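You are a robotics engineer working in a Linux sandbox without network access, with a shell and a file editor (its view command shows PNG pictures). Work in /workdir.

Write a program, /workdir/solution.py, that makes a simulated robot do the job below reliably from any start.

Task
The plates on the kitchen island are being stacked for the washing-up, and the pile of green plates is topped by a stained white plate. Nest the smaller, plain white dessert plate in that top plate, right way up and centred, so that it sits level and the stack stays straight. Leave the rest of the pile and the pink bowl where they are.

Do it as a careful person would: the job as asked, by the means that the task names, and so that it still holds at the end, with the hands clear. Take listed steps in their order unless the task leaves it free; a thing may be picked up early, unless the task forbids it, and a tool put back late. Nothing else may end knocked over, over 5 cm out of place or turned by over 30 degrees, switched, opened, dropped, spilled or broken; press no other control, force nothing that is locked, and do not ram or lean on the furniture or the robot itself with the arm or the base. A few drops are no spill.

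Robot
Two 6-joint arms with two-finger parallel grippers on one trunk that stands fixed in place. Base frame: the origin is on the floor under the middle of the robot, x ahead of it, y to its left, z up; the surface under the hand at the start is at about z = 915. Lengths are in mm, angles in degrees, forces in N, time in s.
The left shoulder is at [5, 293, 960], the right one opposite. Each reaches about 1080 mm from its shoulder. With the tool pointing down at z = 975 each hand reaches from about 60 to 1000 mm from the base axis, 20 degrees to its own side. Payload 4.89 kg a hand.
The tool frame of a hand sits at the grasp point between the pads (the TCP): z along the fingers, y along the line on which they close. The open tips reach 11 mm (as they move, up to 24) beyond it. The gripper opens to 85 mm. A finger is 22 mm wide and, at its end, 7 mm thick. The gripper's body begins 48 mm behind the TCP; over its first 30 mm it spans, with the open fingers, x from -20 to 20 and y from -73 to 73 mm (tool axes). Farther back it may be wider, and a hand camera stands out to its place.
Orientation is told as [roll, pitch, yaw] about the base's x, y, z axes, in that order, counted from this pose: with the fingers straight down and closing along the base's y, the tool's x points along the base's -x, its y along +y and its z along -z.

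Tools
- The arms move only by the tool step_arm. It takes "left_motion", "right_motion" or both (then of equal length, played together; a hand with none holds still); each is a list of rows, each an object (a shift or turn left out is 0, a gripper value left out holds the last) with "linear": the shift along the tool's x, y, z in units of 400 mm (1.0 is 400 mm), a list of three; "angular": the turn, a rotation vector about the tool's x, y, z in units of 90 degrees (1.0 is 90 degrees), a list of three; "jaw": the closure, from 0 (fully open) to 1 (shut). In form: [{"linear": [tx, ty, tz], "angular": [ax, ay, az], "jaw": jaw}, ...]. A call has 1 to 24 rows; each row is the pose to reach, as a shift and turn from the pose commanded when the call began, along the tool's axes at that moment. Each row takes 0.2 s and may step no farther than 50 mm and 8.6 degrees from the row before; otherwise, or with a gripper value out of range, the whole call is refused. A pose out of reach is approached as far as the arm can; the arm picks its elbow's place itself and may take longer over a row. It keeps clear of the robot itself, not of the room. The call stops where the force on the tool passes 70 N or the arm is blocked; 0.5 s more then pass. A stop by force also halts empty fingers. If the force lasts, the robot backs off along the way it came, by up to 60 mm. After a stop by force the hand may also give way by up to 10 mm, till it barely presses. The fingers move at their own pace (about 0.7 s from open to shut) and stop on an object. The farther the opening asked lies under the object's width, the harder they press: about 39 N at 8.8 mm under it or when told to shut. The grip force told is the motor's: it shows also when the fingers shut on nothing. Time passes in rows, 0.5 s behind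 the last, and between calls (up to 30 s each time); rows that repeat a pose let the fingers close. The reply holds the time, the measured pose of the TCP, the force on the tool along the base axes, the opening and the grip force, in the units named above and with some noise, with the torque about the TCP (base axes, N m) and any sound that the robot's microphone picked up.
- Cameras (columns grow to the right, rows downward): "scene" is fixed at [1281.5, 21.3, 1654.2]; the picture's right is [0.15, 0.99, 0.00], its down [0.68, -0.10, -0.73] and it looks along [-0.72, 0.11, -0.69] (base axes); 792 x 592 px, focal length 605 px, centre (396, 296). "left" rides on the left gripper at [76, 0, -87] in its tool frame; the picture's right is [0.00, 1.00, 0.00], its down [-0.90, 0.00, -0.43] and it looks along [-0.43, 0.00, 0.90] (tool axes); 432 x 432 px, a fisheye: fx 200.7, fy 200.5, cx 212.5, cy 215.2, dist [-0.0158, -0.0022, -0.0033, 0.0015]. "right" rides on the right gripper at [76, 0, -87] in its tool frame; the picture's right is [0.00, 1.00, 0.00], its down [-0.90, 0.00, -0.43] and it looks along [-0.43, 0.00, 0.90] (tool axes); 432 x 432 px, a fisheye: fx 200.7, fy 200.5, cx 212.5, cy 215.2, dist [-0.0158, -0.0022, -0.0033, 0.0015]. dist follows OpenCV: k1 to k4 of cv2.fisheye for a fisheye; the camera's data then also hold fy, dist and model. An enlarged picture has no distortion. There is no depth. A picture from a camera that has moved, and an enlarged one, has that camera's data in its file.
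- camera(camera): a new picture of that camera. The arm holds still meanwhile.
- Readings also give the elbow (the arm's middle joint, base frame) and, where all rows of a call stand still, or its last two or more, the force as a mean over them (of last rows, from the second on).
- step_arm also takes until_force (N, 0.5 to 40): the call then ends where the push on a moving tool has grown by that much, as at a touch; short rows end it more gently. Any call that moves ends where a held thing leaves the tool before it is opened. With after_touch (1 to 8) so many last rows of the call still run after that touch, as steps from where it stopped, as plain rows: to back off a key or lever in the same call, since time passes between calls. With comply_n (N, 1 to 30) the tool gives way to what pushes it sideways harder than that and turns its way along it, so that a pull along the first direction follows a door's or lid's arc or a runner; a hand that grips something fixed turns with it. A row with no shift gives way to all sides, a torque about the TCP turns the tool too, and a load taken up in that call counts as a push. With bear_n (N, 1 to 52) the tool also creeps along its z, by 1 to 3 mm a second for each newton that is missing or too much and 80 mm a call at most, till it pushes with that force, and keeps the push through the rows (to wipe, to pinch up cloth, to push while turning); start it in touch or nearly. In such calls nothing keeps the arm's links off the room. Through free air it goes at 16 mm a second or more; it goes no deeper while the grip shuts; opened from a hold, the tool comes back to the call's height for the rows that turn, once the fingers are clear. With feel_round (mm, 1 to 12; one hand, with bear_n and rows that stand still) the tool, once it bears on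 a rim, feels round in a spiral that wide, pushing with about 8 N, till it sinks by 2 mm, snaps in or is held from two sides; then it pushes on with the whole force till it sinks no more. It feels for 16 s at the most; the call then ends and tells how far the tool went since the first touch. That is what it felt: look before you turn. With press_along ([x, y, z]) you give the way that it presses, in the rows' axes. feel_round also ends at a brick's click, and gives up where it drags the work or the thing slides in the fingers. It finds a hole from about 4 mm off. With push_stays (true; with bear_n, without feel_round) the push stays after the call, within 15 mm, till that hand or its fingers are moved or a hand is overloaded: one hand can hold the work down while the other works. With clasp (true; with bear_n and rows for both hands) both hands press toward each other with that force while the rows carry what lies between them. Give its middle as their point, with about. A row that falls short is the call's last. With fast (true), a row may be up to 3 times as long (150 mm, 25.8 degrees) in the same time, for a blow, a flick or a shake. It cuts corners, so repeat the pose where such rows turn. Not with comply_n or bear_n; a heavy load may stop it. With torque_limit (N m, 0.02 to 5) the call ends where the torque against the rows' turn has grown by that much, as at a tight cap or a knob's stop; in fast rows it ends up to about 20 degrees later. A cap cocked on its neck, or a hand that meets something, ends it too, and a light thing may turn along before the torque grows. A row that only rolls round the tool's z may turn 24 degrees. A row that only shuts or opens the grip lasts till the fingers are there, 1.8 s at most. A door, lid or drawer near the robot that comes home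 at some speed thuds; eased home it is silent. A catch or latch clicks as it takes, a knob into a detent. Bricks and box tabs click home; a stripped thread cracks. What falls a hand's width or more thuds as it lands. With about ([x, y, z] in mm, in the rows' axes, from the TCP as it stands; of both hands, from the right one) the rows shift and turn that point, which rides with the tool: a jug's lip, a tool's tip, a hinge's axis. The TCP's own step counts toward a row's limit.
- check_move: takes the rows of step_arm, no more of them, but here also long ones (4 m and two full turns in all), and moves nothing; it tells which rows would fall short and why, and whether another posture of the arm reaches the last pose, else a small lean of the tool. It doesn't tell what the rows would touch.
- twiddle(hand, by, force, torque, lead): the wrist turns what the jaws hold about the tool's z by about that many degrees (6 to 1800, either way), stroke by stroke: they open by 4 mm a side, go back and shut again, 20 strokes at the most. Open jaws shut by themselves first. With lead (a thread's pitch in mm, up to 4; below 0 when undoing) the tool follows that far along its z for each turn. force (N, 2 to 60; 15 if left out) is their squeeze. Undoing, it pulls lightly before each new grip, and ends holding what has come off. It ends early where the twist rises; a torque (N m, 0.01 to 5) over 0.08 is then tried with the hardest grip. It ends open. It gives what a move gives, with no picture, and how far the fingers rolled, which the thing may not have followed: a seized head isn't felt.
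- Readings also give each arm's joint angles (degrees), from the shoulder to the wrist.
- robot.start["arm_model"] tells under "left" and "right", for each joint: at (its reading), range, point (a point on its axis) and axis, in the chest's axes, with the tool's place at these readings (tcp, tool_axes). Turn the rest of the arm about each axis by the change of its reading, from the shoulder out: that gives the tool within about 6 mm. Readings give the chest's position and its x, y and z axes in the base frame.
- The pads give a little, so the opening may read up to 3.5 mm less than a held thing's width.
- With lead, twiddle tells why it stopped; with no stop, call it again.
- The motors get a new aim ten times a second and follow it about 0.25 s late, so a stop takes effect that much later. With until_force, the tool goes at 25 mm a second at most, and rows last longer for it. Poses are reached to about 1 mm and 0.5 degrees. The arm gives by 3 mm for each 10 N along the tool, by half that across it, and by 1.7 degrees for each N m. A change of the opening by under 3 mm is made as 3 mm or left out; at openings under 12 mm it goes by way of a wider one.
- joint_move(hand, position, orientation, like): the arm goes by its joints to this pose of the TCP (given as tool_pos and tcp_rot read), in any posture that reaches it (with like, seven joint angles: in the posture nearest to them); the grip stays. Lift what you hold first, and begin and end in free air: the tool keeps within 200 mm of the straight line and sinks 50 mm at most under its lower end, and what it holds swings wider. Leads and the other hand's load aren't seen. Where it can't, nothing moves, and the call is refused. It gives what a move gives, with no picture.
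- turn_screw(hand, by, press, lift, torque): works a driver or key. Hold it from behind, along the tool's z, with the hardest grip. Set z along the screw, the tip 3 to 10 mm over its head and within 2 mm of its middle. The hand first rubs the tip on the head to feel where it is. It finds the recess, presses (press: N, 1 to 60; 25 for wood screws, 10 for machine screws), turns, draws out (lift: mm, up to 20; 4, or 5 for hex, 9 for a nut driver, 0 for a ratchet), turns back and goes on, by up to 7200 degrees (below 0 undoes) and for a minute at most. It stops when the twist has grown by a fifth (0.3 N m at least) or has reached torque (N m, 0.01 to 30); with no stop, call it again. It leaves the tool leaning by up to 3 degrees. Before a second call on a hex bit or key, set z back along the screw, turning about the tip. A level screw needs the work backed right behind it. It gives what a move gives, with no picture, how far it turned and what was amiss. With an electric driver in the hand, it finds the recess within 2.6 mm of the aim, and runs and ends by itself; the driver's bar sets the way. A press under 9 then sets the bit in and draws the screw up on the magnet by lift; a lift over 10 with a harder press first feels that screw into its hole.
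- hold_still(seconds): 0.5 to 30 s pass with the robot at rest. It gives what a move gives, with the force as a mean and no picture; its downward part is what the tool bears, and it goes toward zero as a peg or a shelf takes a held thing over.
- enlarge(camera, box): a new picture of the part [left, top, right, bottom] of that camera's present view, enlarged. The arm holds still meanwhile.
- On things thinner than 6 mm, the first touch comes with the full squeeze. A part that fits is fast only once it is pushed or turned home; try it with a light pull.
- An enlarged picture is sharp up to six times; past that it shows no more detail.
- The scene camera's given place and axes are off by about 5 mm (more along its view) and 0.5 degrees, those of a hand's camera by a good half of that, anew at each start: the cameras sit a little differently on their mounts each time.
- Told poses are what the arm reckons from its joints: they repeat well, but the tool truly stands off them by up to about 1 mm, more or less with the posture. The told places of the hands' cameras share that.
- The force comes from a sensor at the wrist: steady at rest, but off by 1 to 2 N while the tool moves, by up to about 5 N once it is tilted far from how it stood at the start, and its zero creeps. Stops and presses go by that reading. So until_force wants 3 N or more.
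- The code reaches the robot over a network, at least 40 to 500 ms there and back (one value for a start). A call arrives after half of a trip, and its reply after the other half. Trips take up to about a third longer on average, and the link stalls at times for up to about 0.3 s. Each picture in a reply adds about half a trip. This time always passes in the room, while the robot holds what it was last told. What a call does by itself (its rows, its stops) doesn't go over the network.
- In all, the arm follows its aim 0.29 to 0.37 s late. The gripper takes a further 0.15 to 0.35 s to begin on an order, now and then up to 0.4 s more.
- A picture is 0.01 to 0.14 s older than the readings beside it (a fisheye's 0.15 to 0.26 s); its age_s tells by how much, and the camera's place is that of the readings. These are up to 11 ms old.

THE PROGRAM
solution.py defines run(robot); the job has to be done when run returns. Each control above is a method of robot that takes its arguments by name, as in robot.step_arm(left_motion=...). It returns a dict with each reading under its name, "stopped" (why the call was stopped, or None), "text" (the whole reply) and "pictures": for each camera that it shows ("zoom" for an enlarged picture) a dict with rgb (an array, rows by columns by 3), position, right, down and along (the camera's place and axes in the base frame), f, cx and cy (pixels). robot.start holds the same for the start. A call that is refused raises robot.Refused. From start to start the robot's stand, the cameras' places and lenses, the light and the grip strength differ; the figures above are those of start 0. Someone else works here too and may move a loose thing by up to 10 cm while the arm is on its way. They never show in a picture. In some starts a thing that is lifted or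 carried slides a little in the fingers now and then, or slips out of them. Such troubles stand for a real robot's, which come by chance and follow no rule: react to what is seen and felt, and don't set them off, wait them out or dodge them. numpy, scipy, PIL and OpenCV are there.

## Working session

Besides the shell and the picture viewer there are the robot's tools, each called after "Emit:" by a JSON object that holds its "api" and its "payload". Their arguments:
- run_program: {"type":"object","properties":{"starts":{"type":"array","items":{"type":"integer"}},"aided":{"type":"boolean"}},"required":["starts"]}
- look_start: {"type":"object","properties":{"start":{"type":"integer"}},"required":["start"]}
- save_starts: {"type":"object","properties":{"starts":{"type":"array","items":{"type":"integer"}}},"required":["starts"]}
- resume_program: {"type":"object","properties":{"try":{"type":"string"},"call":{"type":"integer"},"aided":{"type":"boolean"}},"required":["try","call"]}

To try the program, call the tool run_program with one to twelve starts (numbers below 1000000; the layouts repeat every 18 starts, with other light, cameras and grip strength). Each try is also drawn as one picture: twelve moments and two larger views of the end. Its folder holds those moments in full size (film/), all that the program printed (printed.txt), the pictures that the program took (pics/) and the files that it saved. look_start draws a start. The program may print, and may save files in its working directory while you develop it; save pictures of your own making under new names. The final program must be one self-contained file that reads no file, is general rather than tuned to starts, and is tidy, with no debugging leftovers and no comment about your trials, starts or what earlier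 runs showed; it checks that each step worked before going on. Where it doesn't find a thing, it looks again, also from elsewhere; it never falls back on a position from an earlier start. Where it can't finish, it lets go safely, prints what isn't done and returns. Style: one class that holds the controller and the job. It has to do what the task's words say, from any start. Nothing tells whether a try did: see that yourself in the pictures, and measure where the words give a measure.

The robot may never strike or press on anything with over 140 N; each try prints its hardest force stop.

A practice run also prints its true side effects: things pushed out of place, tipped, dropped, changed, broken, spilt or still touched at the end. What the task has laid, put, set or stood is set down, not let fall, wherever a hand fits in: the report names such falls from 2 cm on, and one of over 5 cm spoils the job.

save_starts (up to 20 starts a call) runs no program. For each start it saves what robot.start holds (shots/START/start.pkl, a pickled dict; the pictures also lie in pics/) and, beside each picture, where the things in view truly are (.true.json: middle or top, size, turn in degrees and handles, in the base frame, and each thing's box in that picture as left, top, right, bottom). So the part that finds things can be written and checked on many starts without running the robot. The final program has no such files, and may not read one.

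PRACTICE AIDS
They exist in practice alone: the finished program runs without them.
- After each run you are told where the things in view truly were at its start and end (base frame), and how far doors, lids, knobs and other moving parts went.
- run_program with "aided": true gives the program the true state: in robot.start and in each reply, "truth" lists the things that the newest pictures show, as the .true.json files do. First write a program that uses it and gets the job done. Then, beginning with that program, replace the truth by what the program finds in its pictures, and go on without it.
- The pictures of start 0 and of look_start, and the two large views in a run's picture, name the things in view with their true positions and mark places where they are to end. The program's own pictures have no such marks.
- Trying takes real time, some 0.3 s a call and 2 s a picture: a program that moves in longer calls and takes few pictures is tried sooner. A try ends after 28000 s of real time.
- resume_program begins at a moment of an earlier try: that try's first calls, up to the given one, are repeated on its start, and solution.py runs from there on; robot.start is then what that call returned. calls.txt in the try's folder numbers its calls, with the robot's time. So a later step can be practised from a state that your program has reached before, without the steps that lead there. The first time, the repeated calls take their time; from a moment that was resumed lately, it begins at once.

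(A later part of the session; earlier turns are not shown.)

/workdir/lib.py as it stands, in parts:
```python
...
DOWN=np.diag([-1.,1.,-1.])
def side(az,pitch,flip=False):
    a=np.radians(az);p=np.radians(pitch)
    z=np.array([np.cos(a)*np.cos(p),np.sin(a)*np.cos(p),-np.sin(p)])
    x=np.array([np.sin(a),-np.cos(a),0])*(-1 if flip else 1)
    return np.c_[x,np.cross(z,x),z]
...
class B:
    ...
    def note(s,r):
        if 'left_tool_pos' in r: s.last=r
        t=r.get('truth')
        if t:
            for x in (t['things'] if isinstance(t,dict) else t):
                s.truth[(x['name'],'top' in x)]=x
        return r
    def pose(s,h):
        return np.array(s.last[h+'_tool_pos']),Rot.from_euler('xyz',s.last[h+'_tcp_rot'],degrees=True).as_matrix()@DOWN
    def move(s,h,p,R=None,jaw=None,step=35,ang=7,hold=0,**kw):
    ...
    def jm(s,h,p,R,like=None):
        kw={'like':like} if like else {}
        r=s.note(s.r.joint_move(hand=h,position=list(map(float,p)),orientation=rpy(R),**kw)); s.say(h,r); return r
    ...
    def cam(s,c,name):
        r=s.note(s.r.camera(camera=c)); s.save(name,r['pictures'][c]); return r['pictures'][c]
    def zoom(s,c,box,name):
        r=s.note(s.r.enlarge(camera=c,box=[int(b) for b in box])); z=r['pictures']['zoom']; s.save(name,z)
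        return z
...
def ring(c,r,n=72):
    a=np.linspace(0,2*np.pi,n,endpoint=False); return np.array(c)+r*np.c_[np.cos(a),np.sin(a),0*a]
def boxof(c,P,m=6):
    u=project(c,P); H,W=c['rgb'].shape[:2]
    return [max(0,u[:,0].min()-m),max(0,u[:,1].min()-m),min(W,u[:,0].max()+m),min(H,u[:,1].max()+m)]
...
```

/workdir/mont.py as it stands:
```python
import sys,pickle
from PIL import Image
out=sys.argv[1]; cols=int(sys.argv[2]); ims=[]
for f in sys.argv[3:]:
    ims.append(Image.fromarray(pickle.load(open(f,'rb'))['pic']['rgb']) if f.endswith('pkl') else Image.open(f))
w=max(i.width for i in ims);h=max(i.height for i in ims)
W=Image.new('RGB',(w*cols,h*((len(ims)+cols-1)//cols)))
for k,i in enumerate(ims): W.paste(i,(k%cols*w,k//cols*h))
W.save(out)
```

View /workdir/v.png

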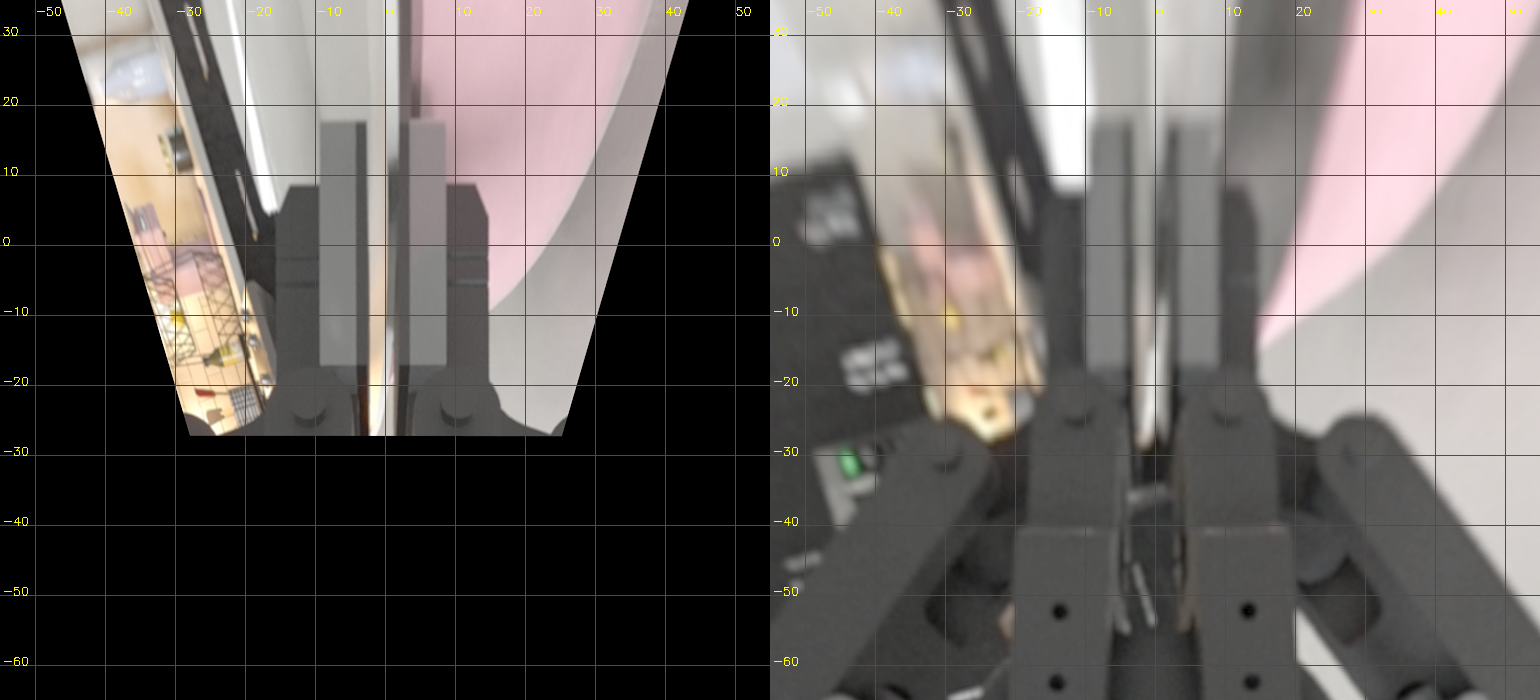

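```bash
cd /workdir; cat > ex5.py <<'E'
def run(robot):
    b=B(robot); b.say=lambda h,r:None
    az=-45; h=np.array([np.cos(np.radians(az)),np.sin(np.radians(az)),0])
    A=np.array([700,275,915.])
    b.move('right',[520,-130,1100],DOWN,jaw=0.94)
    b.move('right',[520,-130,945],DOWN)
    r=b.move('right',[520,-130,925],DOWN,step=1,until_force=3)
    r=b.note(robot.hold_still(seconds=.6))
    print('tip touch',r['right_tool_pos'],r['right_contact_force'],r['right_grip_width'])
    b.move('right',[450,-200,1200],DOWN)
    R=side(az,0)
    b.jm('left',A-h*50+[0,0,150],side(az,15),like=[0,35,0,80,30,-60,-95])
    b.move('left',A-h*38+[0,0,-10],R,jaw=0.94)
    f0=np.array(b.last['left_contact_force'])
    r=b.move('left',A-h*10+[0,0,-10],R,step=1.5,until_force=3)
    r=b.note(robot.hold_still(seconds=.6))
    p=np.array(r['left_tool_pos']); print('edge touch',(p-A)@h,np.round(r['left_contact_force']-f0,1),r['left_grip_width'])
    e=p.copy(); e[2]=915
    b.move('left',p-h*8,R); b.move('left',e-h*8+[0,0,20],R)
    top=20
    for d in (4,9,13,18,24,30,36,42,50):
        b.move('left',e+h*d+[0,0,top+2],R)
        r=b.move('left',e+h*d+[0,0,4],R,step=1.5,until_force=3)
        r=b.note(robot.hold_still(seconds=.6))
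        p=np.array(r['left_tool_pos']); print(d,round((p-e)@h,1),'y',round(p[2]-915,1),r['left_tcp_rot'][0],np.round(r['left_contact_force']-f0,1))
        top=p[2]-915+14
        b.move('left',e+h*d+[0,0,top],R)
E
cat lib.py ex5.py > solution.py
```

```text
(no output)
```

Emit:
{"api": "run_program", "payload": {"starts": [2], "aided": true}}

```text
start 2: the program ran to its end; ended at 80 s after 47 calls; force stops 0; side effects: none; picture: runs/006_start2/film.png
truly, at the start (base frame, mm): snack plate middle [933.0, 127.0, 976.0], turned -135.0 degrees; lunch plate top [721.0, -113.0, 940.0], turned -135.0 degrees; lunch plate middle [721.0, -113.0, 945.0], turned -135.0 degrees; side plate middle [721.0, -113.0, 940.0], turned -135.0 degrees; side plate middle [721.0, -113.0, 935.0], turned -135.0 degrees; side plate middle [721.0, -113.0, 930.0], turned -135.0 degrees; side plate middle [721.0, -113.0, 925.0], turned -135.0 degrees
truly, at the end (base frame, mm): snack plate middle [933.0, 127.0, 976.0], turned -135.0 degrees; lunch plate top [721.0, -113.0, 940.0], turned -135.0 degrees; cereal bowl middle [933.0, 127.0, 946.0], turned -135.0 degrees; lunch plate middle [721.0, -113.0, 945.0], turned -135.0 degrees; side plate middle [721.0, -113.0, 940.0], turned -135.0 degrees; side plate middle [721.0, -113.0, 935.0], turned -135.0 degrees; side plate middle [721.0, -113.0, 930.0], turned -135.0 degrees; side plate middle [721.0, -113.0, 925.0], turned -135.0 degrees
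tip touch [520.2, -129.3, 938.9] [0.5, -0.5, 0.4] 6.0
edge touch -19.79898987322333 [-0.7  0.5 -0.3] 4.8
4 4.0 y 8.7 -89.8 [-0.6  0.   1.4]
9 9.2 y 14.8 -90.2 [-0.5  0.5  1.2]
13 12.8 y 15.6 -90.2 [-0.3  0.3  1.1]
18 18.2 y 15.4 -90.3 [-0.6  0.4  1.2]
24 24.0 y 15.7 -89.9 [-0.5 -0.3  0.8]
30 30.0 y 15.7 -89.9 [-0.2 -0.2  1.2]
36 36.0 y 16.5 -89.9 [-0.4  0.5  1. ]
42 41.5 y 22.9 -89.9 [-1.1  0.7  0. ]
50 49.6 y 34.8 -89.8 [-0.7  0.6  0.5]
```

```bash
cd /workdir; cat > ex6.py <<'E'
def run(robot):
    b=B(robot); log=open('log.txt','w')
    def T(tag,cam='left'):
        b.cam(cam,tag); r=b.last
        print(tag,r['time'],r['left_tool_pos'],r['left_tcp_rot'],r['left_contact_force'],r['left_moment'],r['left_grip_width'],r['left_grip_force'],[(b.truth[(n,False)]['centre'],b.truth[(n,False)]['tilt']) for n in ('snack plate','cereal bowl','lunch plate') if (n,False) in b.truth],file=log,flush=True)
    def say(h,r):
        if r['stopped']: print('STOP',r['time'],r['stopped'],file=log)
    b.say=say
    az=-45; h=np.array([np.cos(np.radians(az)),np.sin(np.radians(az)),0]); R=side(az,15); z=R[:,2]
    getP=lambda:np.array(b.truth[('snack plate',False)]['centre'])+[0,0,8.5]
    getS=lambda:np.array(b.truth[('lunch plate',True)]['top'])+[0,0,16]
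    b.jm('left',getP()-h*85-z*80+[0,0,100],R,like=[0,35,0,80,30,-60,-95])
    T('a')
    for k in range(4):
        P=getP(); E=P-h*85; G=E-z*(24-9)+[0,0,1.0]
        b.move('left',G-z*40+[0,0,30],R,jaw=0.78,hold=2); T('a1')
        if np.linalg.norm(getP()-P)>2: continue
        b.move('left',G-z*20,R); b.move('left',G,R,step=8,hold=2); T('a2')
        if np.linalg.norm(getP()-P)<=2: break
        b.move('left',G-z*60+[0,0,60],R)
    b.move('left',G,R,jaw=1,hold=4)
    b.move('left',G+[0,0,3],R,step=3)
    G2=G+[0,0,4]-h*11
    b.move('left',G2,R,step=2,hold=1)
    b.move('left',G2+[0,0,2],R,jaw=0.82,hold=4); T('d')
    G3=G2+z*12+[0,0,1]
    b.move('left',G3+[0,0,2],R,step=3,hold=1)
    b.move('left',G3,R,jaw=1,hold=4); T('f')
    b.move('left',G3+[0,0,30],R,step=5,hold=2); T('g')
    off=getP()-b.pose('left')[0]
    S=getS(); p=S-off; p[2]=G3[2]+30
    p0=b.pose('left')[0]
    b.move('left',(p+p0)/2,R,step=15,hold=2); T('h')
    b.move('left',p,R,step=15,hold=2); T('i')
    R2=side(az,21)
    b.move('left',p,R2,ang=2,hold=2); T('j')
    for k in range(2):
        S=getS(); c=np.array(b.truth[('snack plate',False)]['centre'])
        goal=S+h*0.5+[0,0,12 if k==0 else 3]
        b.move('left',b.pose('left')[0]+goal-c,R2,step=5,hold=3); T('k%d'%k)
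    for k in range(2):
        b.move('left',b.pose('left')[0]-[0,0,2],R2,step=2,hold=3); T('l%d'%k)
    p=b.pose('left')[0]
    b.move('left',p+[0,0,3],R2,jaw=0.84,hold=4); T('m')
    b.move('left',p+[0,0,3]-h*12,R2,step=2,hold=1); T('n')
    b.move('left',p+[0,0,5]-h*30,R2,step=2,hold=1); T('o')
    b.move('left',p+[0,0,60]-h*80,R2); T('p')
E
cat lib.py ex6.py > solution.py
```

```text
(no output)
```

Emit:
{"api": "run_program", "payload": {"starts": [2,3,4,5,6,7], "aided": true}}

```text
start 2: the program ran to its end; ended at 53 s after 39 calls; force stops 0; side effects: none; picture: runs/007_start2/film.png
truly, at the start (base frame, mm): snack plate middle [933.0, 127.0, 976.0], turned -135.0 degrees; lunch plate top [721.0, -113.0, 940.0], turned -135.0 degrees; lunch plate middle [721.0, -113.0, 945.0], turned -135.0 degrees; side plate middle [721.0, -113.0, 940.0], turned -135.0 degrees; side plate middle [721.0, -113.0, 935.0], turned -135.0 degrees; side plate middle [721.0, -113.0, 930.0], turned -135.0 degrees; side plate middle [721.0, -113.0, 925.0], turned -135.0 degrees
truly, at the end (base frame, mm): snack plate middle [718.0, -111.0, 950.0], turned -136.0 degrees; lunch plate top [721.0, -113.0, 940.0], turned -135.0 degrees; lunch plate middle [721.0, -113.0, 945.0], turned -135.0 degrees; side plate middle [721.0, -113.0, 940.0], turned -135.0 degrees; side plate middle [721.0, -113.0, 935.0], turned -135.0 degrees; side plate middle [721.0, -113.0, 930.0], turned -135.0 degrees; side plate middle [721.0, -113.0, 925.0], turned -135.0 degrees; cereal bowl middle [933.0, 127.0, 946.0], turned -135.0 degrees; pen middle [877.0, -212.0, 919.0], turned -60.0 degrees

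start 3: the program ran to its end; ended at 46 s after 39 calls; force stops 0; side effects: none; picture: runs/007_start3/film.png
truly, at the start (base frame, mm): snack plate middle [933.0, 198.0, 976.0], turned -135.0 degrees; lunch plate top [721.0, -42.0, 940.0], turned -135.0 degrees; lunch plate middle [721.0, -42.0, 945.0], turned -135.0 degrees; side plate middle [721.0, -42.0, 940.0], turned -135.0 degrees; side plate middle [721.0, -42.0, 935.0], turned -135.0 degrees; side plate middle [721.0, -42.0, 930.0], turned -135.0 degrees; side plate middle [721.0, -42.0, 925.0], turned -135.0 degrees
truly, at the end (base frame, mm): snack plate middle [720.0, -41.0, 950.0], turned -135.0 degrees; lunch plate top [721.0, -42.0, 940.0], turned -135.0 degrees; lunch plate middle [721.0, -42.0, 945.0], turned -135.0 degrees; side plate middle [721.0, -42.0, 940.0], turned -135.0 degrees; side plate middle [721.0, -42.0, 935.0], turned -135.0 degrees; side plate middle [721.0, -42.0, 930.0], turned -135.0 degrees; side plate middle [721.0, -42.0, 925.0], turned -135.0 degrees; cereal bowl middle [933.0, 198.0, 946.0], turned -135.0 degrees; pen middle [877.0, -141.0, 919.0], turned -60.0 degrees

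start 4: the program ran to its end; ended at 63 s after 39 calls; force stops 0; side effects: none; picture: runs/007_start4/film.png
truly, at the start (base frame, mm): snack plate middle [969.0, 163.0, 976.0], turned -135.0 degrees; lunch plate top [757.0, -78.0, 940.0], turned -135.0 degrees
truly, at the end (base frame, mm): snack plate middle [756.0, -77.0, 950.0], turned -135.0 degrees; lunch plate top [757.0, -78.0, 940.0], turned -135.0 degrees; lunch plate middle [757.0, -78.0, 945.0], turned -135.0 degrees; side plate middle [757.0, -78.0, 940.0], turned -135.0 degrees; side plate middle [757.0, -78.0, 935.0], turned -135.0 degrees; side plate middle [757.0, -78.0, 930.0], turned -135.0 degrees; side plate middle [757.0, -78.0, 925.0], turned -135.0 degrees; cereal bowl middle [969.0, 163.0, 946.0], turned -135.0 degrees; pen middle [912.0, -177.0, 919.0], turned -60.0 degrees

start 5: the program ran to its end; ended at 50 s after 39 calls; force stops 0; side effects: none; picture: runs/007_start5/film.png
truly, at the start (base frame, mm): snack plate middle [898.0, 163.0, 976.0], turned -135.0 degrees; lunch plate top [686.0, -78.0, 940.0], turned -135.0 degrees; lunch plate middle [686.0, -78.0, 945.0], turned -135.0 degrees; side plate middle [686.0, -78.0, 940.0], turned -135.0 degrees; side plate middle [686.0, -78.0, 935.0], turned -135.0 degrees; side plate middle [686.0, -78.0, 930.0], turned -135.0 degrees; side plate middle [686.0, -78.0, 925.0], turned -135.0 degrees
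truly, at the end (base frame, mm): snack plate middle [685.0, -77.0, 950.0], turned -135.0 degrees; lunch plate top [686.0, -78.0, 940.0], turned -135.0 degrees; lunch plate middle [686.0, -78.0, 945.0], turned -135.0 degrees; side plate middle [686.0, -78.0, 940.0], turned -135.0 degrees; side plate middle [686.0, -78.0, 935.0], turned -135.0 degrees; side plate middle [686.0, -78.0, 930.0], turned -135.0 degrees; side plate middle [686.0, -78.0, 925.0], turned -135.0 degrees; cereal bowl middle [898.0, 163.0, 946.0], turned -135.0 degrees; pen middle [841.0, -177.0, 919.0], turned -60.0 degrees

start 6: the program ran to its end; ended at 54 s after 39 calls; force stops 0; side effects: none; picture: runs/007_start6/film.png
truly, at the start (base frame, mm): snack plate middle [933.0, 127.0, 976.0], turned -135.0 degrees; lunch plate top [721.0, -113.0, 940.0], turned -135.0 degrees; lunch plate middle [721.0, -113.0, 945.0], turned -135.0 degrees; side plate middle [721.0, -113.0, 940.0], turned -135.0 degrees; side plate middle [721.0, -113.0, 935.0], turned -135.0 degrees; side plate middle [721.0, -113.0, 930.0], turned -135.0 degrees; side plate middle [721.0, -113.0, 925.0], turned -135.0 degrees; pen middle [877.0, -212.0, 919.0], turned -60.0 degrees
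truly, at the end (base frame, mm): snack plate middle [718.0, -111.0, 950.0], turned -135.0 degrees; lunch plate top [721.0, -113.0, 940.0], turned -135.0 degrees; lunch plate middle [721.0, -113.0, 945.0], turned -135.0 degrees; side plate middle [721.0, -113.0, 940.0], turned -135.0 degrees; side plate middle [721.0, -113.0, 935.0], turned -135.0 degrees; side plate middle [721.0, -113.0, 930.0], turned -135.0 degrees; side plate middle [721.0, -113.0, 925.0], turned -135.0 degrees; cereal bowl middle [933.0, 127.0, 946.0], turned -135.0 degrees; pen middle [877.0, -212.0, 919.0], turned -60.0 degrees

start 7: the program ran to its end; ended at 50 s after 39 calls; force stops 0; side effects: none; picture: runs/007_start7/film.png
truly, at the start (base frame, mm): snack plate middle [933.0, 198.0, 976.0], turned -135.0 degrees; lunch plate top [721.0, -42.0, 940.0], turned -135.0 degrees; lunch plate middle [721.0, -42.0, 945.0], turned -135.0 degrees; side plate middle [721.0, -42.0, 940.0], turned -135.0 degrees; side plate middle [721.0, -42.0, 935.0], turned -135.0 degrees; side plate middle [721.0, -42.0, 930.0], turned -135.0 degrees; side plate middle [721.0, -42.0, 925.0], turned -135.0 degrees
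truly, at the end (base frame, mm): snack plate middle [720.0, -41.0, 950.0], turned -135.0 degrees; lunch plate top [721.0, -42.0, 940.0], turned -135.0 degrees; lunch plate middle [721.0, -42.0, 945.0], turned -135.0 degrees; side plate middle [721.0, -42.0, 940.0], turned -135.0 degrees; side plate middle [721.0, -42.0, 935.0], turned -135.0 degrees; side plate middle [721.0, -42.0, 930.0], turned -135.0 degrees; side plate middle [721.0, -42.0, 925.0], turned -135.0 degrees; cereal bowl middle [933.0, 198.0, 946.0], turned -135.0 degrees; pen middle [877.0, -141.0, 919.0], turned -60.0 degrees
```

```bash
cd /workdir; sed 's/\.0\b//g; s/, /,/g' runs/007_start2/log.txt; for s in 4 6; do echo; sed 's/\.0\b//g; s/, /,/g' runs/007_start$s/log.txt | grep -E '^(d|g|k1|l0|l1|m|n|o) '; done; cd runs/007_start2; python3 ../../mont.py ../../v.png 4 h.pkl i.pkl j.pkl k1.pkl m.pkl n.pkl o.pkl p.pkl
```

```text
a 3.4 [818.6,242.2,1104.2] [-75.1,0,45] [-3,-2.7,0] [0.02,-0.17,0.59] 85.2 0.1 [([933,127,976],0),([933,127,946],0),([721,-113,945],0)]
a1 5.6 [834.8,224.8,1030.4] [-75.2,0,44.9] [-3,-2.3,0.4] [0.03,-0.14,0.54] 18.7 0.1 [([933,127,976],0),([933,127,946],0),([721,-113,945],0)]
a2 9.1 [863,197.2,989.6] [-75.1,0,45] [-3,-2,0] [-0.02,-0.16,0.51] 18.7 0.1 [([933,127,976],0),([933,127,946],0),([721,-113,945],0)]
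d 16.4 [854.2,205.9,995.1] [-75,0,45] [-3.1,-2.6,-0.6] [-0.01,-0.25,0.56] 16.1 0.1 [([928,132,976],2),([933,127,946],0),([721,-113,945],0)]
f 20.6 [863,197.2,991.1] [-74.6,0,45] [-3.1,-2.3,-0.2] [0.14,-0.05,0.55] 4.8 19.5 [([929,132,979],1),([933,127,946],0),([721,-113,945],0)]
g 23.6 [862.7,196.9,1021.2] [-75.4,-0.2,45] [-3,-2.5,-3.2] [0.09,-0.09,0.53] 4.8 18.5 [([928,132,1010],1),([933,127,946],0),([721,-113,945],0)]
h 27.4 [759.2,74.2,1021.4] [-75,0.2,44.6] [-2.4,-2.1,-2.5] [0.13,-0.01,0.45] 4.8 19.2 [([824,9,1010],1),([933,127,946],0),([721,-113,945],0)]
i 31.2 [656.6,-48.4,1021.2] [-75,-0.1,45.1] [-2.2,-2.2,-2.8] [0.13,-0.02,0.45] 4.8 18.8 [([723,-115,1009],1),([933,127,946],0),([721,-113,945],0)]
j 33.6 [655.8,-48.2,1021.7] [-69.1,0,45.1] [-2.5,-2.3,-2.8] [0.15,-0.05,0.49] 4.8 18.6 [([721,-113,1000],7),([933,127,946],0),([721,-113,945],0)]
k0 36.8 [656.2,-48.5,989.5] [-69.1,0,45.1] [-2.5,-2.4,-2.4] [0.18,-0.03,0.49] 4.8 19.1 [([722,-114,967],7),([933,127,946],0),([721,-113,945],0)]
k1 39 [655.2,-47.8,981.5] [-69.1,0,45.1] [-2.4,-2.6,-2.4] [0.22,-0.01,0.51] 4.8 18.9 [([721,-113,959],7),([933,127,946],0),([721,-113,945],0)]
l0 41 [655.5,-47.8,979.3] [-68.8,0,45.1] [-2.9,-2.5,-2.2] [0.18,-0.08,0.53] 4.8 19.1 [([721,-113,957],7),([933,127,946],0),([721,-113,945],0)]
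l1 43 [655.4,-47.8,977.3] [-68.9,0,45.1] [-2.9,-2.6,-1.7] [0.18,-0.09,0.56] 4.8 18.7 [([721,-113,956],6),([933,127,946],0),([721,-113,945],0)]
m 45.2 [655.3,-47.7,980.4] [-68.9,0,44.6] [-2.2,-2.4,-1.4] [0.04,-0.19,0.46] 13.9 0.4 [([720,-113,955],6),([933,127,946],0),([721,-113,945],0)]
n 47.8 [646.9,-39.7,980.4] [-68.8,0,45.1] [-2.4,-2.2,-1.4] [0.01,-0.22,0.45] 13.9 0.2 [([719,-111,954],4),([933,127,946],0),([721,-113,945],0)]
o 51.2 [634.1,-26.6,981.9] [-69.6,0,45.1] [-2.6,-2.4,-0.6] [0,-0.26,0.49] 13.9 0.1 [([718,-111,950],0),([933,127,946],0),([721,-113,945],0)]
p 53 [599.4,9,1037.9] [-68.9,0,45.2] [-2.5,-2.5,-0.5] [0,-0.25,0.48] 13.9 0.1 [([718,-111,950],0),([933,127,946],0),([721,-113,945],0)]

d 18.9 [891.1,241.6,995] [-75.2,0,44.7] [0,-0.3,1.3] [0.25,0.1,0.16] 16 0.1 [([964,169,976],2),([969,163,946],0),([757,-78,945],0)]
g 27.2 [899.3,232.8,1021.3] [-75.1,0,44.9] [0.1,-0.3,-1.6] [0.38,0.2,0.15] 4.8 20.6 [([965,168,1011],1),([969,163,946],0),([757,-78,945],0)]
k1 45.1 [691.3,-11.8,980.2] [-68.9,0,44.9] [-0.5,0.1,-0.6] [0.42,0.29,0.18] 4.8 21.2 [([757,-78,958],7),([969,163,946],0),([757,-78,945],0)]
l0 47.5 [691.3,-11.8,978.4] [-69.1,0.3,45.4] [-0.8,0.2,0] [0.42,0.27,0.17] 4.8 20.7 [([758,-77,957],7),([969,163,946],0),([757,-78,945],0)]
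l1 50.1 [691.7,-11.6,976.5] [-69.1,-0.1,44.9] [-0.8,0.6,0.4] [0.38,0.26,0.14] 4.8 21.1 [([758,-78,956],6),([969,163,946],0),([757,-78,945],0)]
m 52.8 [691.7,-11.6,979.4] [-69,-0.1,44.9] [-0.6,0.3,-0.4] [0.16,0,0.17] 14.1 0.7 [([757,-77,955],6),([969,163,946],0),([757,-78,945],0)]
n 56.1 [683.6,-3.5,979.4] [-69,-0.1,44.9] [-0.1,0.5,0.9] [0.25,0.17,0.08] 14.1 0.4 [([757,-77,953],4),([969,163,946],0),([757,-78,945],0)]
o 59.9 [670.3,9.7,981.8] [-69,0.2,45.3] [-0.4,-0.1,0.4] [0.15,-0.01,0.17] 14.1 0.2 [([756,-77,950],0),([969,163,946],0),([757,-78,945],0)]

d 16.8 [854.8,206,995.3] [-75.1,0.4,45.3] [-1.2,-5,-2.2] [-0.02,-0.2,0.62] 16 0.1 [([928,133,976],2),([933,127,946],0),([721,-113,945],0)]
g 24 [863.4,197,1021.5] [-74.8,0,45.2] [-1.4,-5.2,-4.8] [0.1,-0.09,0.65] 4.8 19.7 [([929,133,1009],1),([933,127,946],0),([721,-113,945],0)]
k1 39.3 [656.9,-50.8,981] [-68.9,0.1,45.2] [-1.3,-4.8,-3.5] [0.31,0.04,0.59] 4.8 20.3 [([721,-114,959],7),([933,127,946],0),([721,-113,945],0)]
l0 41.3 [657.2,-50.7,978.3] [-69.2,-0.2,44.7] [-1,-5.1,-3.3] [0.34,0.07,0.59] 4.8 20.1 [([721,-114,957],6),([933,127,946],0),([721,-113,945],0)]
l1 43.3 [657.1,-50.8,976.9] [-68.9,-0.2,45.3] [-1.4,-4.8,-3] [0.28,0,0.63] 4.8 19.5 [([722,-114,956],6),([933,127,946],0),([721,-113,945],0)]
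m 45.5 [657.2,-51.1,979.7] [-68.9,0.4,44.9] [-2,-4.4,-2.7] [0.09,-0.21,0.61] 14 0.3 [([720,-114,955],6),([933,127,946],0),([721,-113,945],0)]
n 48.3 [649,-42.3,980] [-69.2,-0.1,44.9] [-0.7,-6.3,-1.1] [0.1,-0.19,0.6] 13.7 0.1 [([719,-112,954],4),([933,127,946],0),([721,-113,945],0)]
o 51.7 [635.4,-29.1,981.8] [-69.1,-0.1,44.9] [-1,-4.6,-2] [0.06,-0.17,0.52] 14 0.1 [([718,-111,950],0),([933,127,946],0),([721,-113,945],0)]
```

View /workdir/v.png

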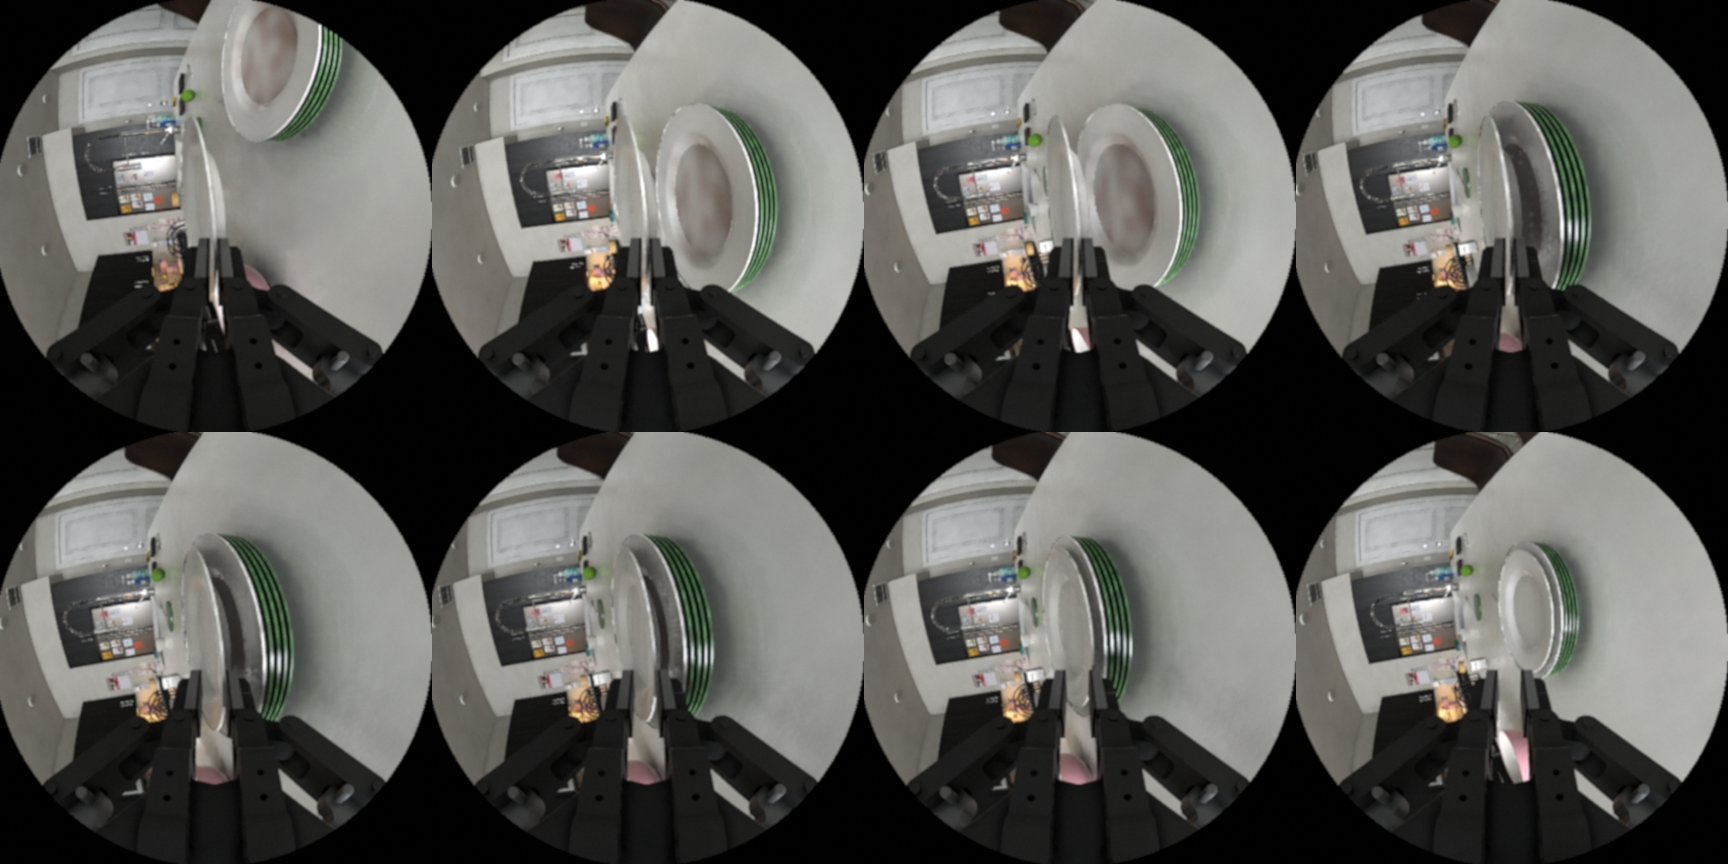

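```bash
cd /workdir; cat >> lib.py <<'E'
def watch_pose(T):
    d=np.array(T[:2])-[60,-420]; n=np.linalg.norm(d); a=d/n
    so=max(170,n-680); cam=np.r_[np.array(T[:2])-a*so,1205]
    t=np.arctan2(so,cam[2]-T[2])-np.radians(13)
    z=np.r_[a*np.sin(t),-np.cos(t)]; y=np.array([-a[1],a[0],0]); R=np.c_[np.cross(y,z),y,z]
    return cam-R@[76,0,-87],R
E
cat > ex7.py <<'E'
def run(robot):
    b=B(robot); log=open('log.txt','w')
    getP=lambda:np.array(b.truth[('snack plate',False)]['centre'])+[0,0,8.5]
    getS=lambda:np.array(b.truth[('lunch plate',True)]['top'])+[0,0,16]
    def T(tag,cam='left',zoom=None,full=True):
        if full: c=b.cam(cam,tag); b.pic=c
        r=b.last
        if zoom: b.zoom(cam,boxof(b.pic,ring(getP(),95) if zoom=='P' else ring(getS(),108),4),tag+'z')
        print(tag,r['time'],r['left_tool_pos'],r['left_tcp_rot'],r['left_contact_force'],r['left_moment'],r['left_grip_width'],r['left_grip_force'],[(b.truth[(n,False)]['centre'],b.truth[(n,False)]['tilt']) for n in ('snack plate','cereal bowl','lunch plate') if (n,False) in b.truth],r['left_joint angles'],r['right_joint angles'],file=log,flush=True)
    def say(h,r):
        if r['stopped']: print('STOP',r['time'],r['stopped'],file=log)
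    b.say=say
    def view(az,pitch,back,up):
        R=side(az,pitch); h=np.array([np.cos(np.radians(az)),np.sin(np.radians(az)),0])
        return getP()-h*(85+back)+[0,0,up]-R[:,0]*35,R
    az=-45; h=np.array([np.cos(np.radians(az)),np.sin(np.radians(az)),0]); R=side(az,15); z=R[:,2]
    b.jm('left',*view(-5,35,40,130),like=[0,35,0,80,10,-80,-95]); b.move('left',*view(-5,35,40,130),hold=1)
    T('v1',zoom='P')
    b.move('left',*view(-65,35,40,130),hold=2); T('v2',zoom='P')
    for k in range(4):
        b.move('left',*view(az,15,35,75),jaw=0.78,hold=2); T('v3',zoom='P')
        P=getP(); E=P-h*85; G=E-z*(24-9)+[0,0,1.0]
        b.move('left',G-z*25,R); b.move('left',G,R,step=8,hold=2); T('a2',zoom='P')
        if np.linalg.norm(getP()-P)<=2: break
        b.move('left',G-z*60+[0,0,60],R)
    b.move('right',*watch_pose(getP()),hold=2); T('w0','right','P')
    b.move('left',G,R,jaw=1,hold=4)
    b.move('left',G+[0,0,3],R,step=3)
    G2=G+[0,0,4]-h*11
    b.move('left',G2,R,step=2,hold=1)
    b.move('left',G2+[0,0,2],R,jaw=0.82,hold=4); T('w1','right','P')
    G3=G2+z*12+[0,0,1]
    b.move('left',G3+[0,0,2],R,step=3,hold=1)
    b.move('left',G3,R,jaw=1,hold=4)
    b.move('left',G3+[0,0,28],R,step=5,hold=2); T('w2','right','P')
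    off=getP()-b.pose('left')[0]
    b.move('right',*watch_pose(getS()),hold=2); T('s0','right','S')
    S=getS(); p=S-off; p[2]=G3[2]+28
    R2=side(az,21)
    b.move('left',p,R2,step=20,hold=2); T('s1','right','P'); T('s1s','right','S',False)
    for k in range(2):
        S=getS(); c=np.array(b.truth[('snack plate',False)]['centre'])
        goal=S+h*2+[0,0,12 if k==0 else -1]
        b.move('left',b.pose('left')[0]+goal-c,R2,step=5,hold=3); T('k%d'%k,'right','S')
    p=b.pose('left')[0]
    b.move('left',p+[0,0,3],R2,jaw=0.84,hold=4)
    b.move('left',p+[0,0,5]-h*30,R2,step=2,hold=1)
    b.move('left',p+[0,0,90]-h*80,R2); T('p','right','S')
E
cat lib.py ex7.py > solution.py
```

```text
(no output)
```

Emit:
{"api": "run_program", "payload": {"starts": [0,1,8,9,10,11,12,13], "aided": true}}

```text
start 0: the program ran to its end; ended at 60 s after 46 calls; force stops 0; side effects: none; picture: runs/008_start0/film.png
truly, at the start (base frame, mm): snack plate middle [969.0, 163.0, 976.0], turned -135.0 degrees; lunch plate top [757.0, -78.0, 940.0], turned -135.0 degrees; lunch plate middle [757.0, -78.0, 945.0], turned -135.0 degrees; side plate middle [757.0, -78.0, 940.0], turned -135.0 degrees; side plate middle [757.0, -78.0, 935.0], turned -135.0 degrees; side plate middle [757.0, -78.0, 930.0], turned -135.0 degrees; side plate middle [757.0, -78.0, 925.0], turned -135.0 degrees
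truly, at the end (base frame, mm): snack plate middle [757.0, -78.0, 950.0], turned -135.0 degrees; lunch plate top [757.0, -78.0, 940.0], turned -135.0 degrees; lunch plate middle [757.0, -78.0, 945.0], turned -135.0 degrees; side plate middle [757.0, -78.0, 940.0], turned -135.0 degrees; side plate middle [757.0, -78.0, 935.0], turned -135.0 degrees; side plate middle [757.0, -78.0, 930.0], turned -135.0 degrees; side plate middle [757.0, -78.0, 925.0], turned -135.0 degrees; pen middle [912.0, -177.0, 919.0], turned -60.0 degrees; cereal bowl middle [969.0, 163.0, 946.0], turned -135.0 degrees

start 1: the program ran to its end; ended at 56 s after 46 calls; force stops 0; side effects: none; picture: runs/008_start1/film.png
truly, at the start (base frame, mm): snack plate middle [898.0, 163.0, 976.0], turned -135.0 degrees; lunch plate top [686.0, -78.0, 940.0], turned -135.0 degrees; lunch plate middle [686.0, -78.0, 945.0], turned -135.0 degrees; side plate middle [686.0, -78.0, 940.0], turned -135.0 degrees; side plate middle [686.0, -78.0, 935.0], turned -135.0 degrees; side plate middle [686.0, -78.0, 930.0], turned -135.0 degrees; side plate middle [686.0, -78.0, 925.0], turned -135.0 degrees; pen middle [841.0, -177.0, 919.0], turned -60.0 degrees
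truly, at the end (base frame, mm): snack plate middle [686.0, -79.0, 950.0], turned -135.0 degrees; lunch plate top [686.0, -78.0, 940.0], turned -135.0 degrees; lunch plate middle [686.0, -78.0, 945.0], turned -135.0 degrees; side plate middle [686.0, -78.0, 940.0], turned -135.0 degrees; side plate middle [686.0, -78.0, 935.0], turned -135.0 degrees; side plate middle [686.0, -78.0, 930.0], turned -135.0 degrees; side plate middle [686.0, -78.0, 925.0], turned -135.0 degrees; pen middle [841.0, -177.0, 919.0], turned -60.0 degrees; cereal bowl middle [898.0, 163.0, 946.0], turned -135.0 degrees

start 8: the program ran to its end; ended at 63 s after 46 calls; force stops 0; side effects: none; picture: runs/008_start8/film.png
truly, at the start (base frame, mm): snack plate middle [969.0, 163.0, 976.0], turned -135.0 degrees; lunch plate top [757.0, -78.0, 940.0], turned -135.0 degrees
truly, at the end (base frame, mm): snack plate middle [756.0, -78.0, 950.0], turned -136.0 degrees; lunch plate top [757.0, -78.0, 940.0], turned -135.0 degrees; lunch plate middle [757.0, -78.0, 945.0], turned -135.0 degrees; side plate middle [757.0, -78.0, 940.0], turned -135.0 degrees; side plate middle [757.0, -78.0, 935.0], turned -135.0 degrees; side plate middle [757.0, -78.0, 930.0], turned -135.0 degrees; side plate middle [757.0, -78.0, 925.0], turned -135.0 degrees; pen middle [912.0, -177.0, 919.0], turned -60.0 degrees; cereal bowl middle [969.0, 163.0, 946.0], turned -135.0 degrees

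start 9: the program ran to its end; ended at 47 s after 46 calls; force stops 0; side effects: none; picture: runs/008_start9/film.png
truly, at the start (base frame, mm): snack plate middle [898.0, 163.0, 976.0], turned -135.0 degrees; lunch plate top [686.0, -78.0, 940.0], turned -135.0 degrees; lunch plate middle [686.0, -78.0, 945.0], turned -135.0 degrees; side plate middle [686.0, -78.0, 940.0], turned -135.0 degrees; side plate middle [686.0, -78.0, 935.0], turned -135.0 degrees; side plate middle [686.0, -78.0, 930.0], turned -135.0 degrees; side plate middle [686.0, -78.0, 925.0], turned -135.0 degrees
truly, at the end (base frame, mm): snack plate middle [687.0, -79.0, 950.0], turned -135.0 degrees; lunch plate top [686.0, -78.0, 940.0], turned -135.0 degrees; lunch plate middle [686.0, -78.0, 945.0], turned -135.0 degrees; side plate middle [686.0, -78.0, 940.0], turned -135.0 degrees; side plate middle [686.0, -78.0, 935.0], turned -135.0 degrees; side plate middle [686.0, -78.0, 930.0], turned -135.0 degrees; side plate middle [686.0, -78.0, 925.0], turned -135.0 degrees; pen middle [841.0, -177.0, 919.0], turned -60.0 degrees; cereal bowl middle [898.0, 163.0, 946.0], turned -135.0 degrees

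start 10: the program ran to its end; ended at 56 s after 46 calls; force stops 0; side effects: none; picture: runs/008_start10/film.png
truly, at the start (base frame, mm): snack plate middle [933.0, 127.0, 976.0], turned -135.0 degrees; lunch plate top [721.0, -113.0, 940.0], turned -135.0 degrees; lunch plate middle [721.0, -113.0, 945.0], turned -135.0 degrees; side plate middle [721.0, -113.0, 940.0], turned -135.0 degrees; side plate middle [721.0, -113.0, 935.0], turned -135.0 degrees; side plate middle [721.0, -113.0, 930.0], turned -135.0 degrees; side plate middle [721.0, -113.0, 925.0], turned -135.0 degrees; pen middle [877.0, -212.0, 919.0], turned -60.0 degrees
truly, at the end (base frame, mm): snack plate middle [721.0, -112.0, 950.0], turned -135.0 degrees; lunch plate top [721.0, -113.0, 940.0], turned -135.0 degrees; lunch plate middle [721.0, -113.0, 945.0], turned -135.0 degrees; side plate middle [721.0, -113.0, 940.0], turned -135.0 degrees; side plate middle [721.0, -113.0, 935.0], turned -135.0 degrees; side plate middle [721.0, -113.0, 930.0], turned -135.0 degrees; side plate middle [721.0, -113.0, 925.0], turned -135.0 degrees; pen middle [877.0, -212.0, 919.0], turned -60.0 degrees; cereal bowl middle [933.0, 127.0, 946.0], turned -135.0 degrees

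start 11: the program ran to its end; ended at 49 s after 46 calls; force stops 0; side effects: none; picture: runs/008_start11/film.png
truly, at the start (base frame, mm): snack plate middle [933.0, 198.0, 976.0], turned -135.0 degrees; lunch plate top [721.0, -42.0, 940.0], turned -135.0 degrees
truly, at the end (base frame, mm): snack plate middle [718.0, -38.0, 950.0], turned -136.0 degrees; lunch plate top [721.0, -42.0, 940.0], turned -135.0 degrees; lunch plate middle [721.0, -42.0, 945.0], turned -135.0 degrees; side plate middle [721.0, -42.0, 940.0], turned -135.0 degrees; side plate middle [721.0, -42.0, 935.0], turned -135.0 degrees; side plate middle [721.0, -42.0, 930.0], turned -135.0 degrees; side plate middle [721.0, -42.0, 925.0], turned -135.0 degrees; pen middle [877.0, -141.0, 919.0], turned -60.0 degrees; cereal bowl middle [933.0, 198.0, 946.0], turned -135.0 degrees

start 12: the program ran to its end; ended at 57 s after 46 calls; force stops 0; side effects: none; picture: runs/008_start12/film.png
truly, at the start (base frame, mm): snack plate middle [898.0, 163.0, 976.0], turned -135.0 degrees; lunch plate top [686.0, -78.0, 940.0], turned -135.0 degrees; lunch plate middle [686.0, -78.0, 945.0], turned -135.0 degrees; side plate middle [686.0, -78.0, 940.0], turned -135.0 degrees; side plate middle [686.0, -78.0, 935.0], turned -135.0 degrees; side plate middle [686.0, -78.0, 930.0], turned -135.0 degrees; side plate middle [686.0, -78.0, 925.0], turned -135.0 degrees
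truly, at the end (base frame, mm): snack plate middle [685.0, -78.0, 950.0], turned -135.0 degrees; lunch plate top [686.0, -78.0, 940.0], turned -135.0 degrees; lunch plate middle [686.0, -78.0, 945.0], turned -135.0 degrees; side plate middle [686.0, -78.0, 940.0], turned -135.0 degrees; side plate middle [686.0, -78.0, 935.0], turned -135.0 degrees; side plate middle [686.0, -78.0, 930.0], turned -135.0 degrees; side plate middle [686.0, -78.0, 925.0], turned -135.0 degrees; pen middle [841.0, -177.0, 919.0], turned -60.0 degrees; cereal bowl middle [898.0, 163.0, 946.0], turned -135.0 degrees

start 13: the program ran to its end; ended at 49 s after 46 calls; force stops 0; side effects: none; picture: runs/008_start13/film.png
truly, at the start (base frame, mm): snack plate middle [933.0, 127.0, 976.0], turned -135.0 degrees; lunch plate top [721.0, -113.0, 940.0], turned -135.0 degrees; lunch plate middle [721.0, -113.0, 945.0], turned -135.0 degrees; side plate middle [721.0, -113.0, 940.0], turned -135.0 degrees; side plate middle [721.0, -113.0, 935.0], turned -135.0 degrees; side plate middle [721.0, -113.0, 930.0], turned -135.0 degrees; side plate middle [721.0, -113.0, 925.0], turned -135.0 degrees
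truly, at the end (base frame, mm): snack plate middle [721.0, -112.0, 950.0], turned -135.0 degrees; lunch plate top [721.0, -113.0, 940.0], turned -135.0 degrees; lunch plate middle [721.0, -113.0, 945.0], turned -135.0 degrees; side plate middle [721.0, -113.0, 940.0], turned -135.0 degrees; side plate middle [721.0, -113.0, 935.0], turned -135.0 degrees; side plate middle [721.0, -113.0, 930.0], turned -135.0 degrees; side plate middle [721.0, -113.0, 925.0], turned -135.0 degrees; pen middle [877.0, -212.0, 919.0], turned -60.0 degrees; cereal bowl middle [933.0, 127.0, 946.0], turned -135.0 degrees
```

```bash
cd /workdir; sed 's/\.0\b//g; s/, /,/g' runs/008_start11/log.txt | cut -d' ' -f1-3,5,7-9; sed 's/\.0\b//g; s/, /,/g' runs/008_start0/log.txt | cut -d' ' -f1,10,11 | head -6; grep STOP runs/008*/log.txt; cd runs/008_start11; python3 ../../mont.py ../../v.png 4 v1z.pkl v2z.pkl v3z.pkl a2z.pkl w0.pkl w0z.pkl w2z.pkl s0z.pkl s1.pkl s1sz.pkl k0z.pkl pz.pkl
```

```text
v1 5.5 [811.4,244,1114] [-0.1,-2.3,4.4] 85.1 0 [([933,198,976],0),([933,198,946],0),([721,-42,945],0)]
v2 7.7 [872.2,293.7,1113.2] [1.4,-3.1,3.1] 85.1 0.1 [([933,198,976],0),([933,198,946],0),([721,-42,945],0)]
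v3 9.6 [872.5,306.7,1060] [1.6,-4.1,3.5] 19.3 0.1 [([933,198,976],0),([933,198,946],0),([721,-42,945],0)]
a2 13.1 [863.3,268.4,989.7] [1.3,-3.8,3] 19.3 0.1 [([933,198,976],0),([933,198,946],0),([721,-42,945],0)]
w0 16.6 [863.3,268.6,989.8] [1.4,-4.3,2.7] 19.3 0 [([933,198,976],0),([933,198,946],0),([721,-42,945],0)]
w1 23.7 [854.9,276.7,995.3] [1.2,-3.6,2.9] 16 0 [([928,203,976],2),([933,198,946],0),([721,-42,945],0)]
w2 29.9 [863.6,267.4,1019.6] [1.5,-3.8,0.5] 4.8 21 [([932,199,1006],2),([933,198,946],0),([721,-42,945],0)]
s0 32 [863.7,267.2,1019.6] [1.3,-3.5,1] 4.8 21 [([932,199,1006],2),([933,198,946],0),([721,-42,945],0)]
s1 36.8 [652.2,26.8,1020.1] [1.6,-3.7,0.4] 5.6 22.3 [([717,-39,985],17),([933,198,946],0),([721,-42,945],0)]
s1s 36.8 [652.2,26.8,1020.1] [1.6,-3.7,0.4] 5.6 22.3 [([717,-39,985],17),([933,198,946],0),([721,-42,945],0)]
k0 39.2 [658,22.3,1003.2] [1.4,-3.1,1.2] 5.6 21.7 [([723,-44,969],15),([933,198,946],0),([721,-42,945],0)]
k1 41.4 [657.8,23.2,989.3] [1.3,-4.1,1.9] 4.8 21.1 [([725,-44,962],10),([933,198,946],0),([721,-42,945],0)]
p 48.8 [600.9,79.5,1079.4] [1.7,-3.3,3.2] 14 0 [([718,-38,950],0),([933,198,946],0),([721,-42,945],0)]
v1 [5.7,40.2,0,42.5,-42.3,-90.4,-89.3] [21.6,-0.8,0,82.8,82,90,21.6]
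v2 [-6.3,59.9,0,7,-65.6,-58,-115.9] [21.6,-0.8,0,82.8,82,90,21.6]
v3 [-12.8,50,0,43.2,-24.1,-35.1,-112.7] [21.6,-0.8,0,82.8,82,90,21.6]
a2 [-9.6,49.2,0,54.6,-11.3,-38.4,-110] [21.6,-0.8,0,82.8,82,90,21.6]
w0 [-9.6,49.3,0,54.6,-11.2,-38.4,-110] [20.1,20.2,0,79.8,147.7,80.7,-8.4]
w1 [-10.5,47.6,0,57.1,-10,-37.3,-110] [20.1,20.2,0,79.9,147.7,80.7,-8.4]
```

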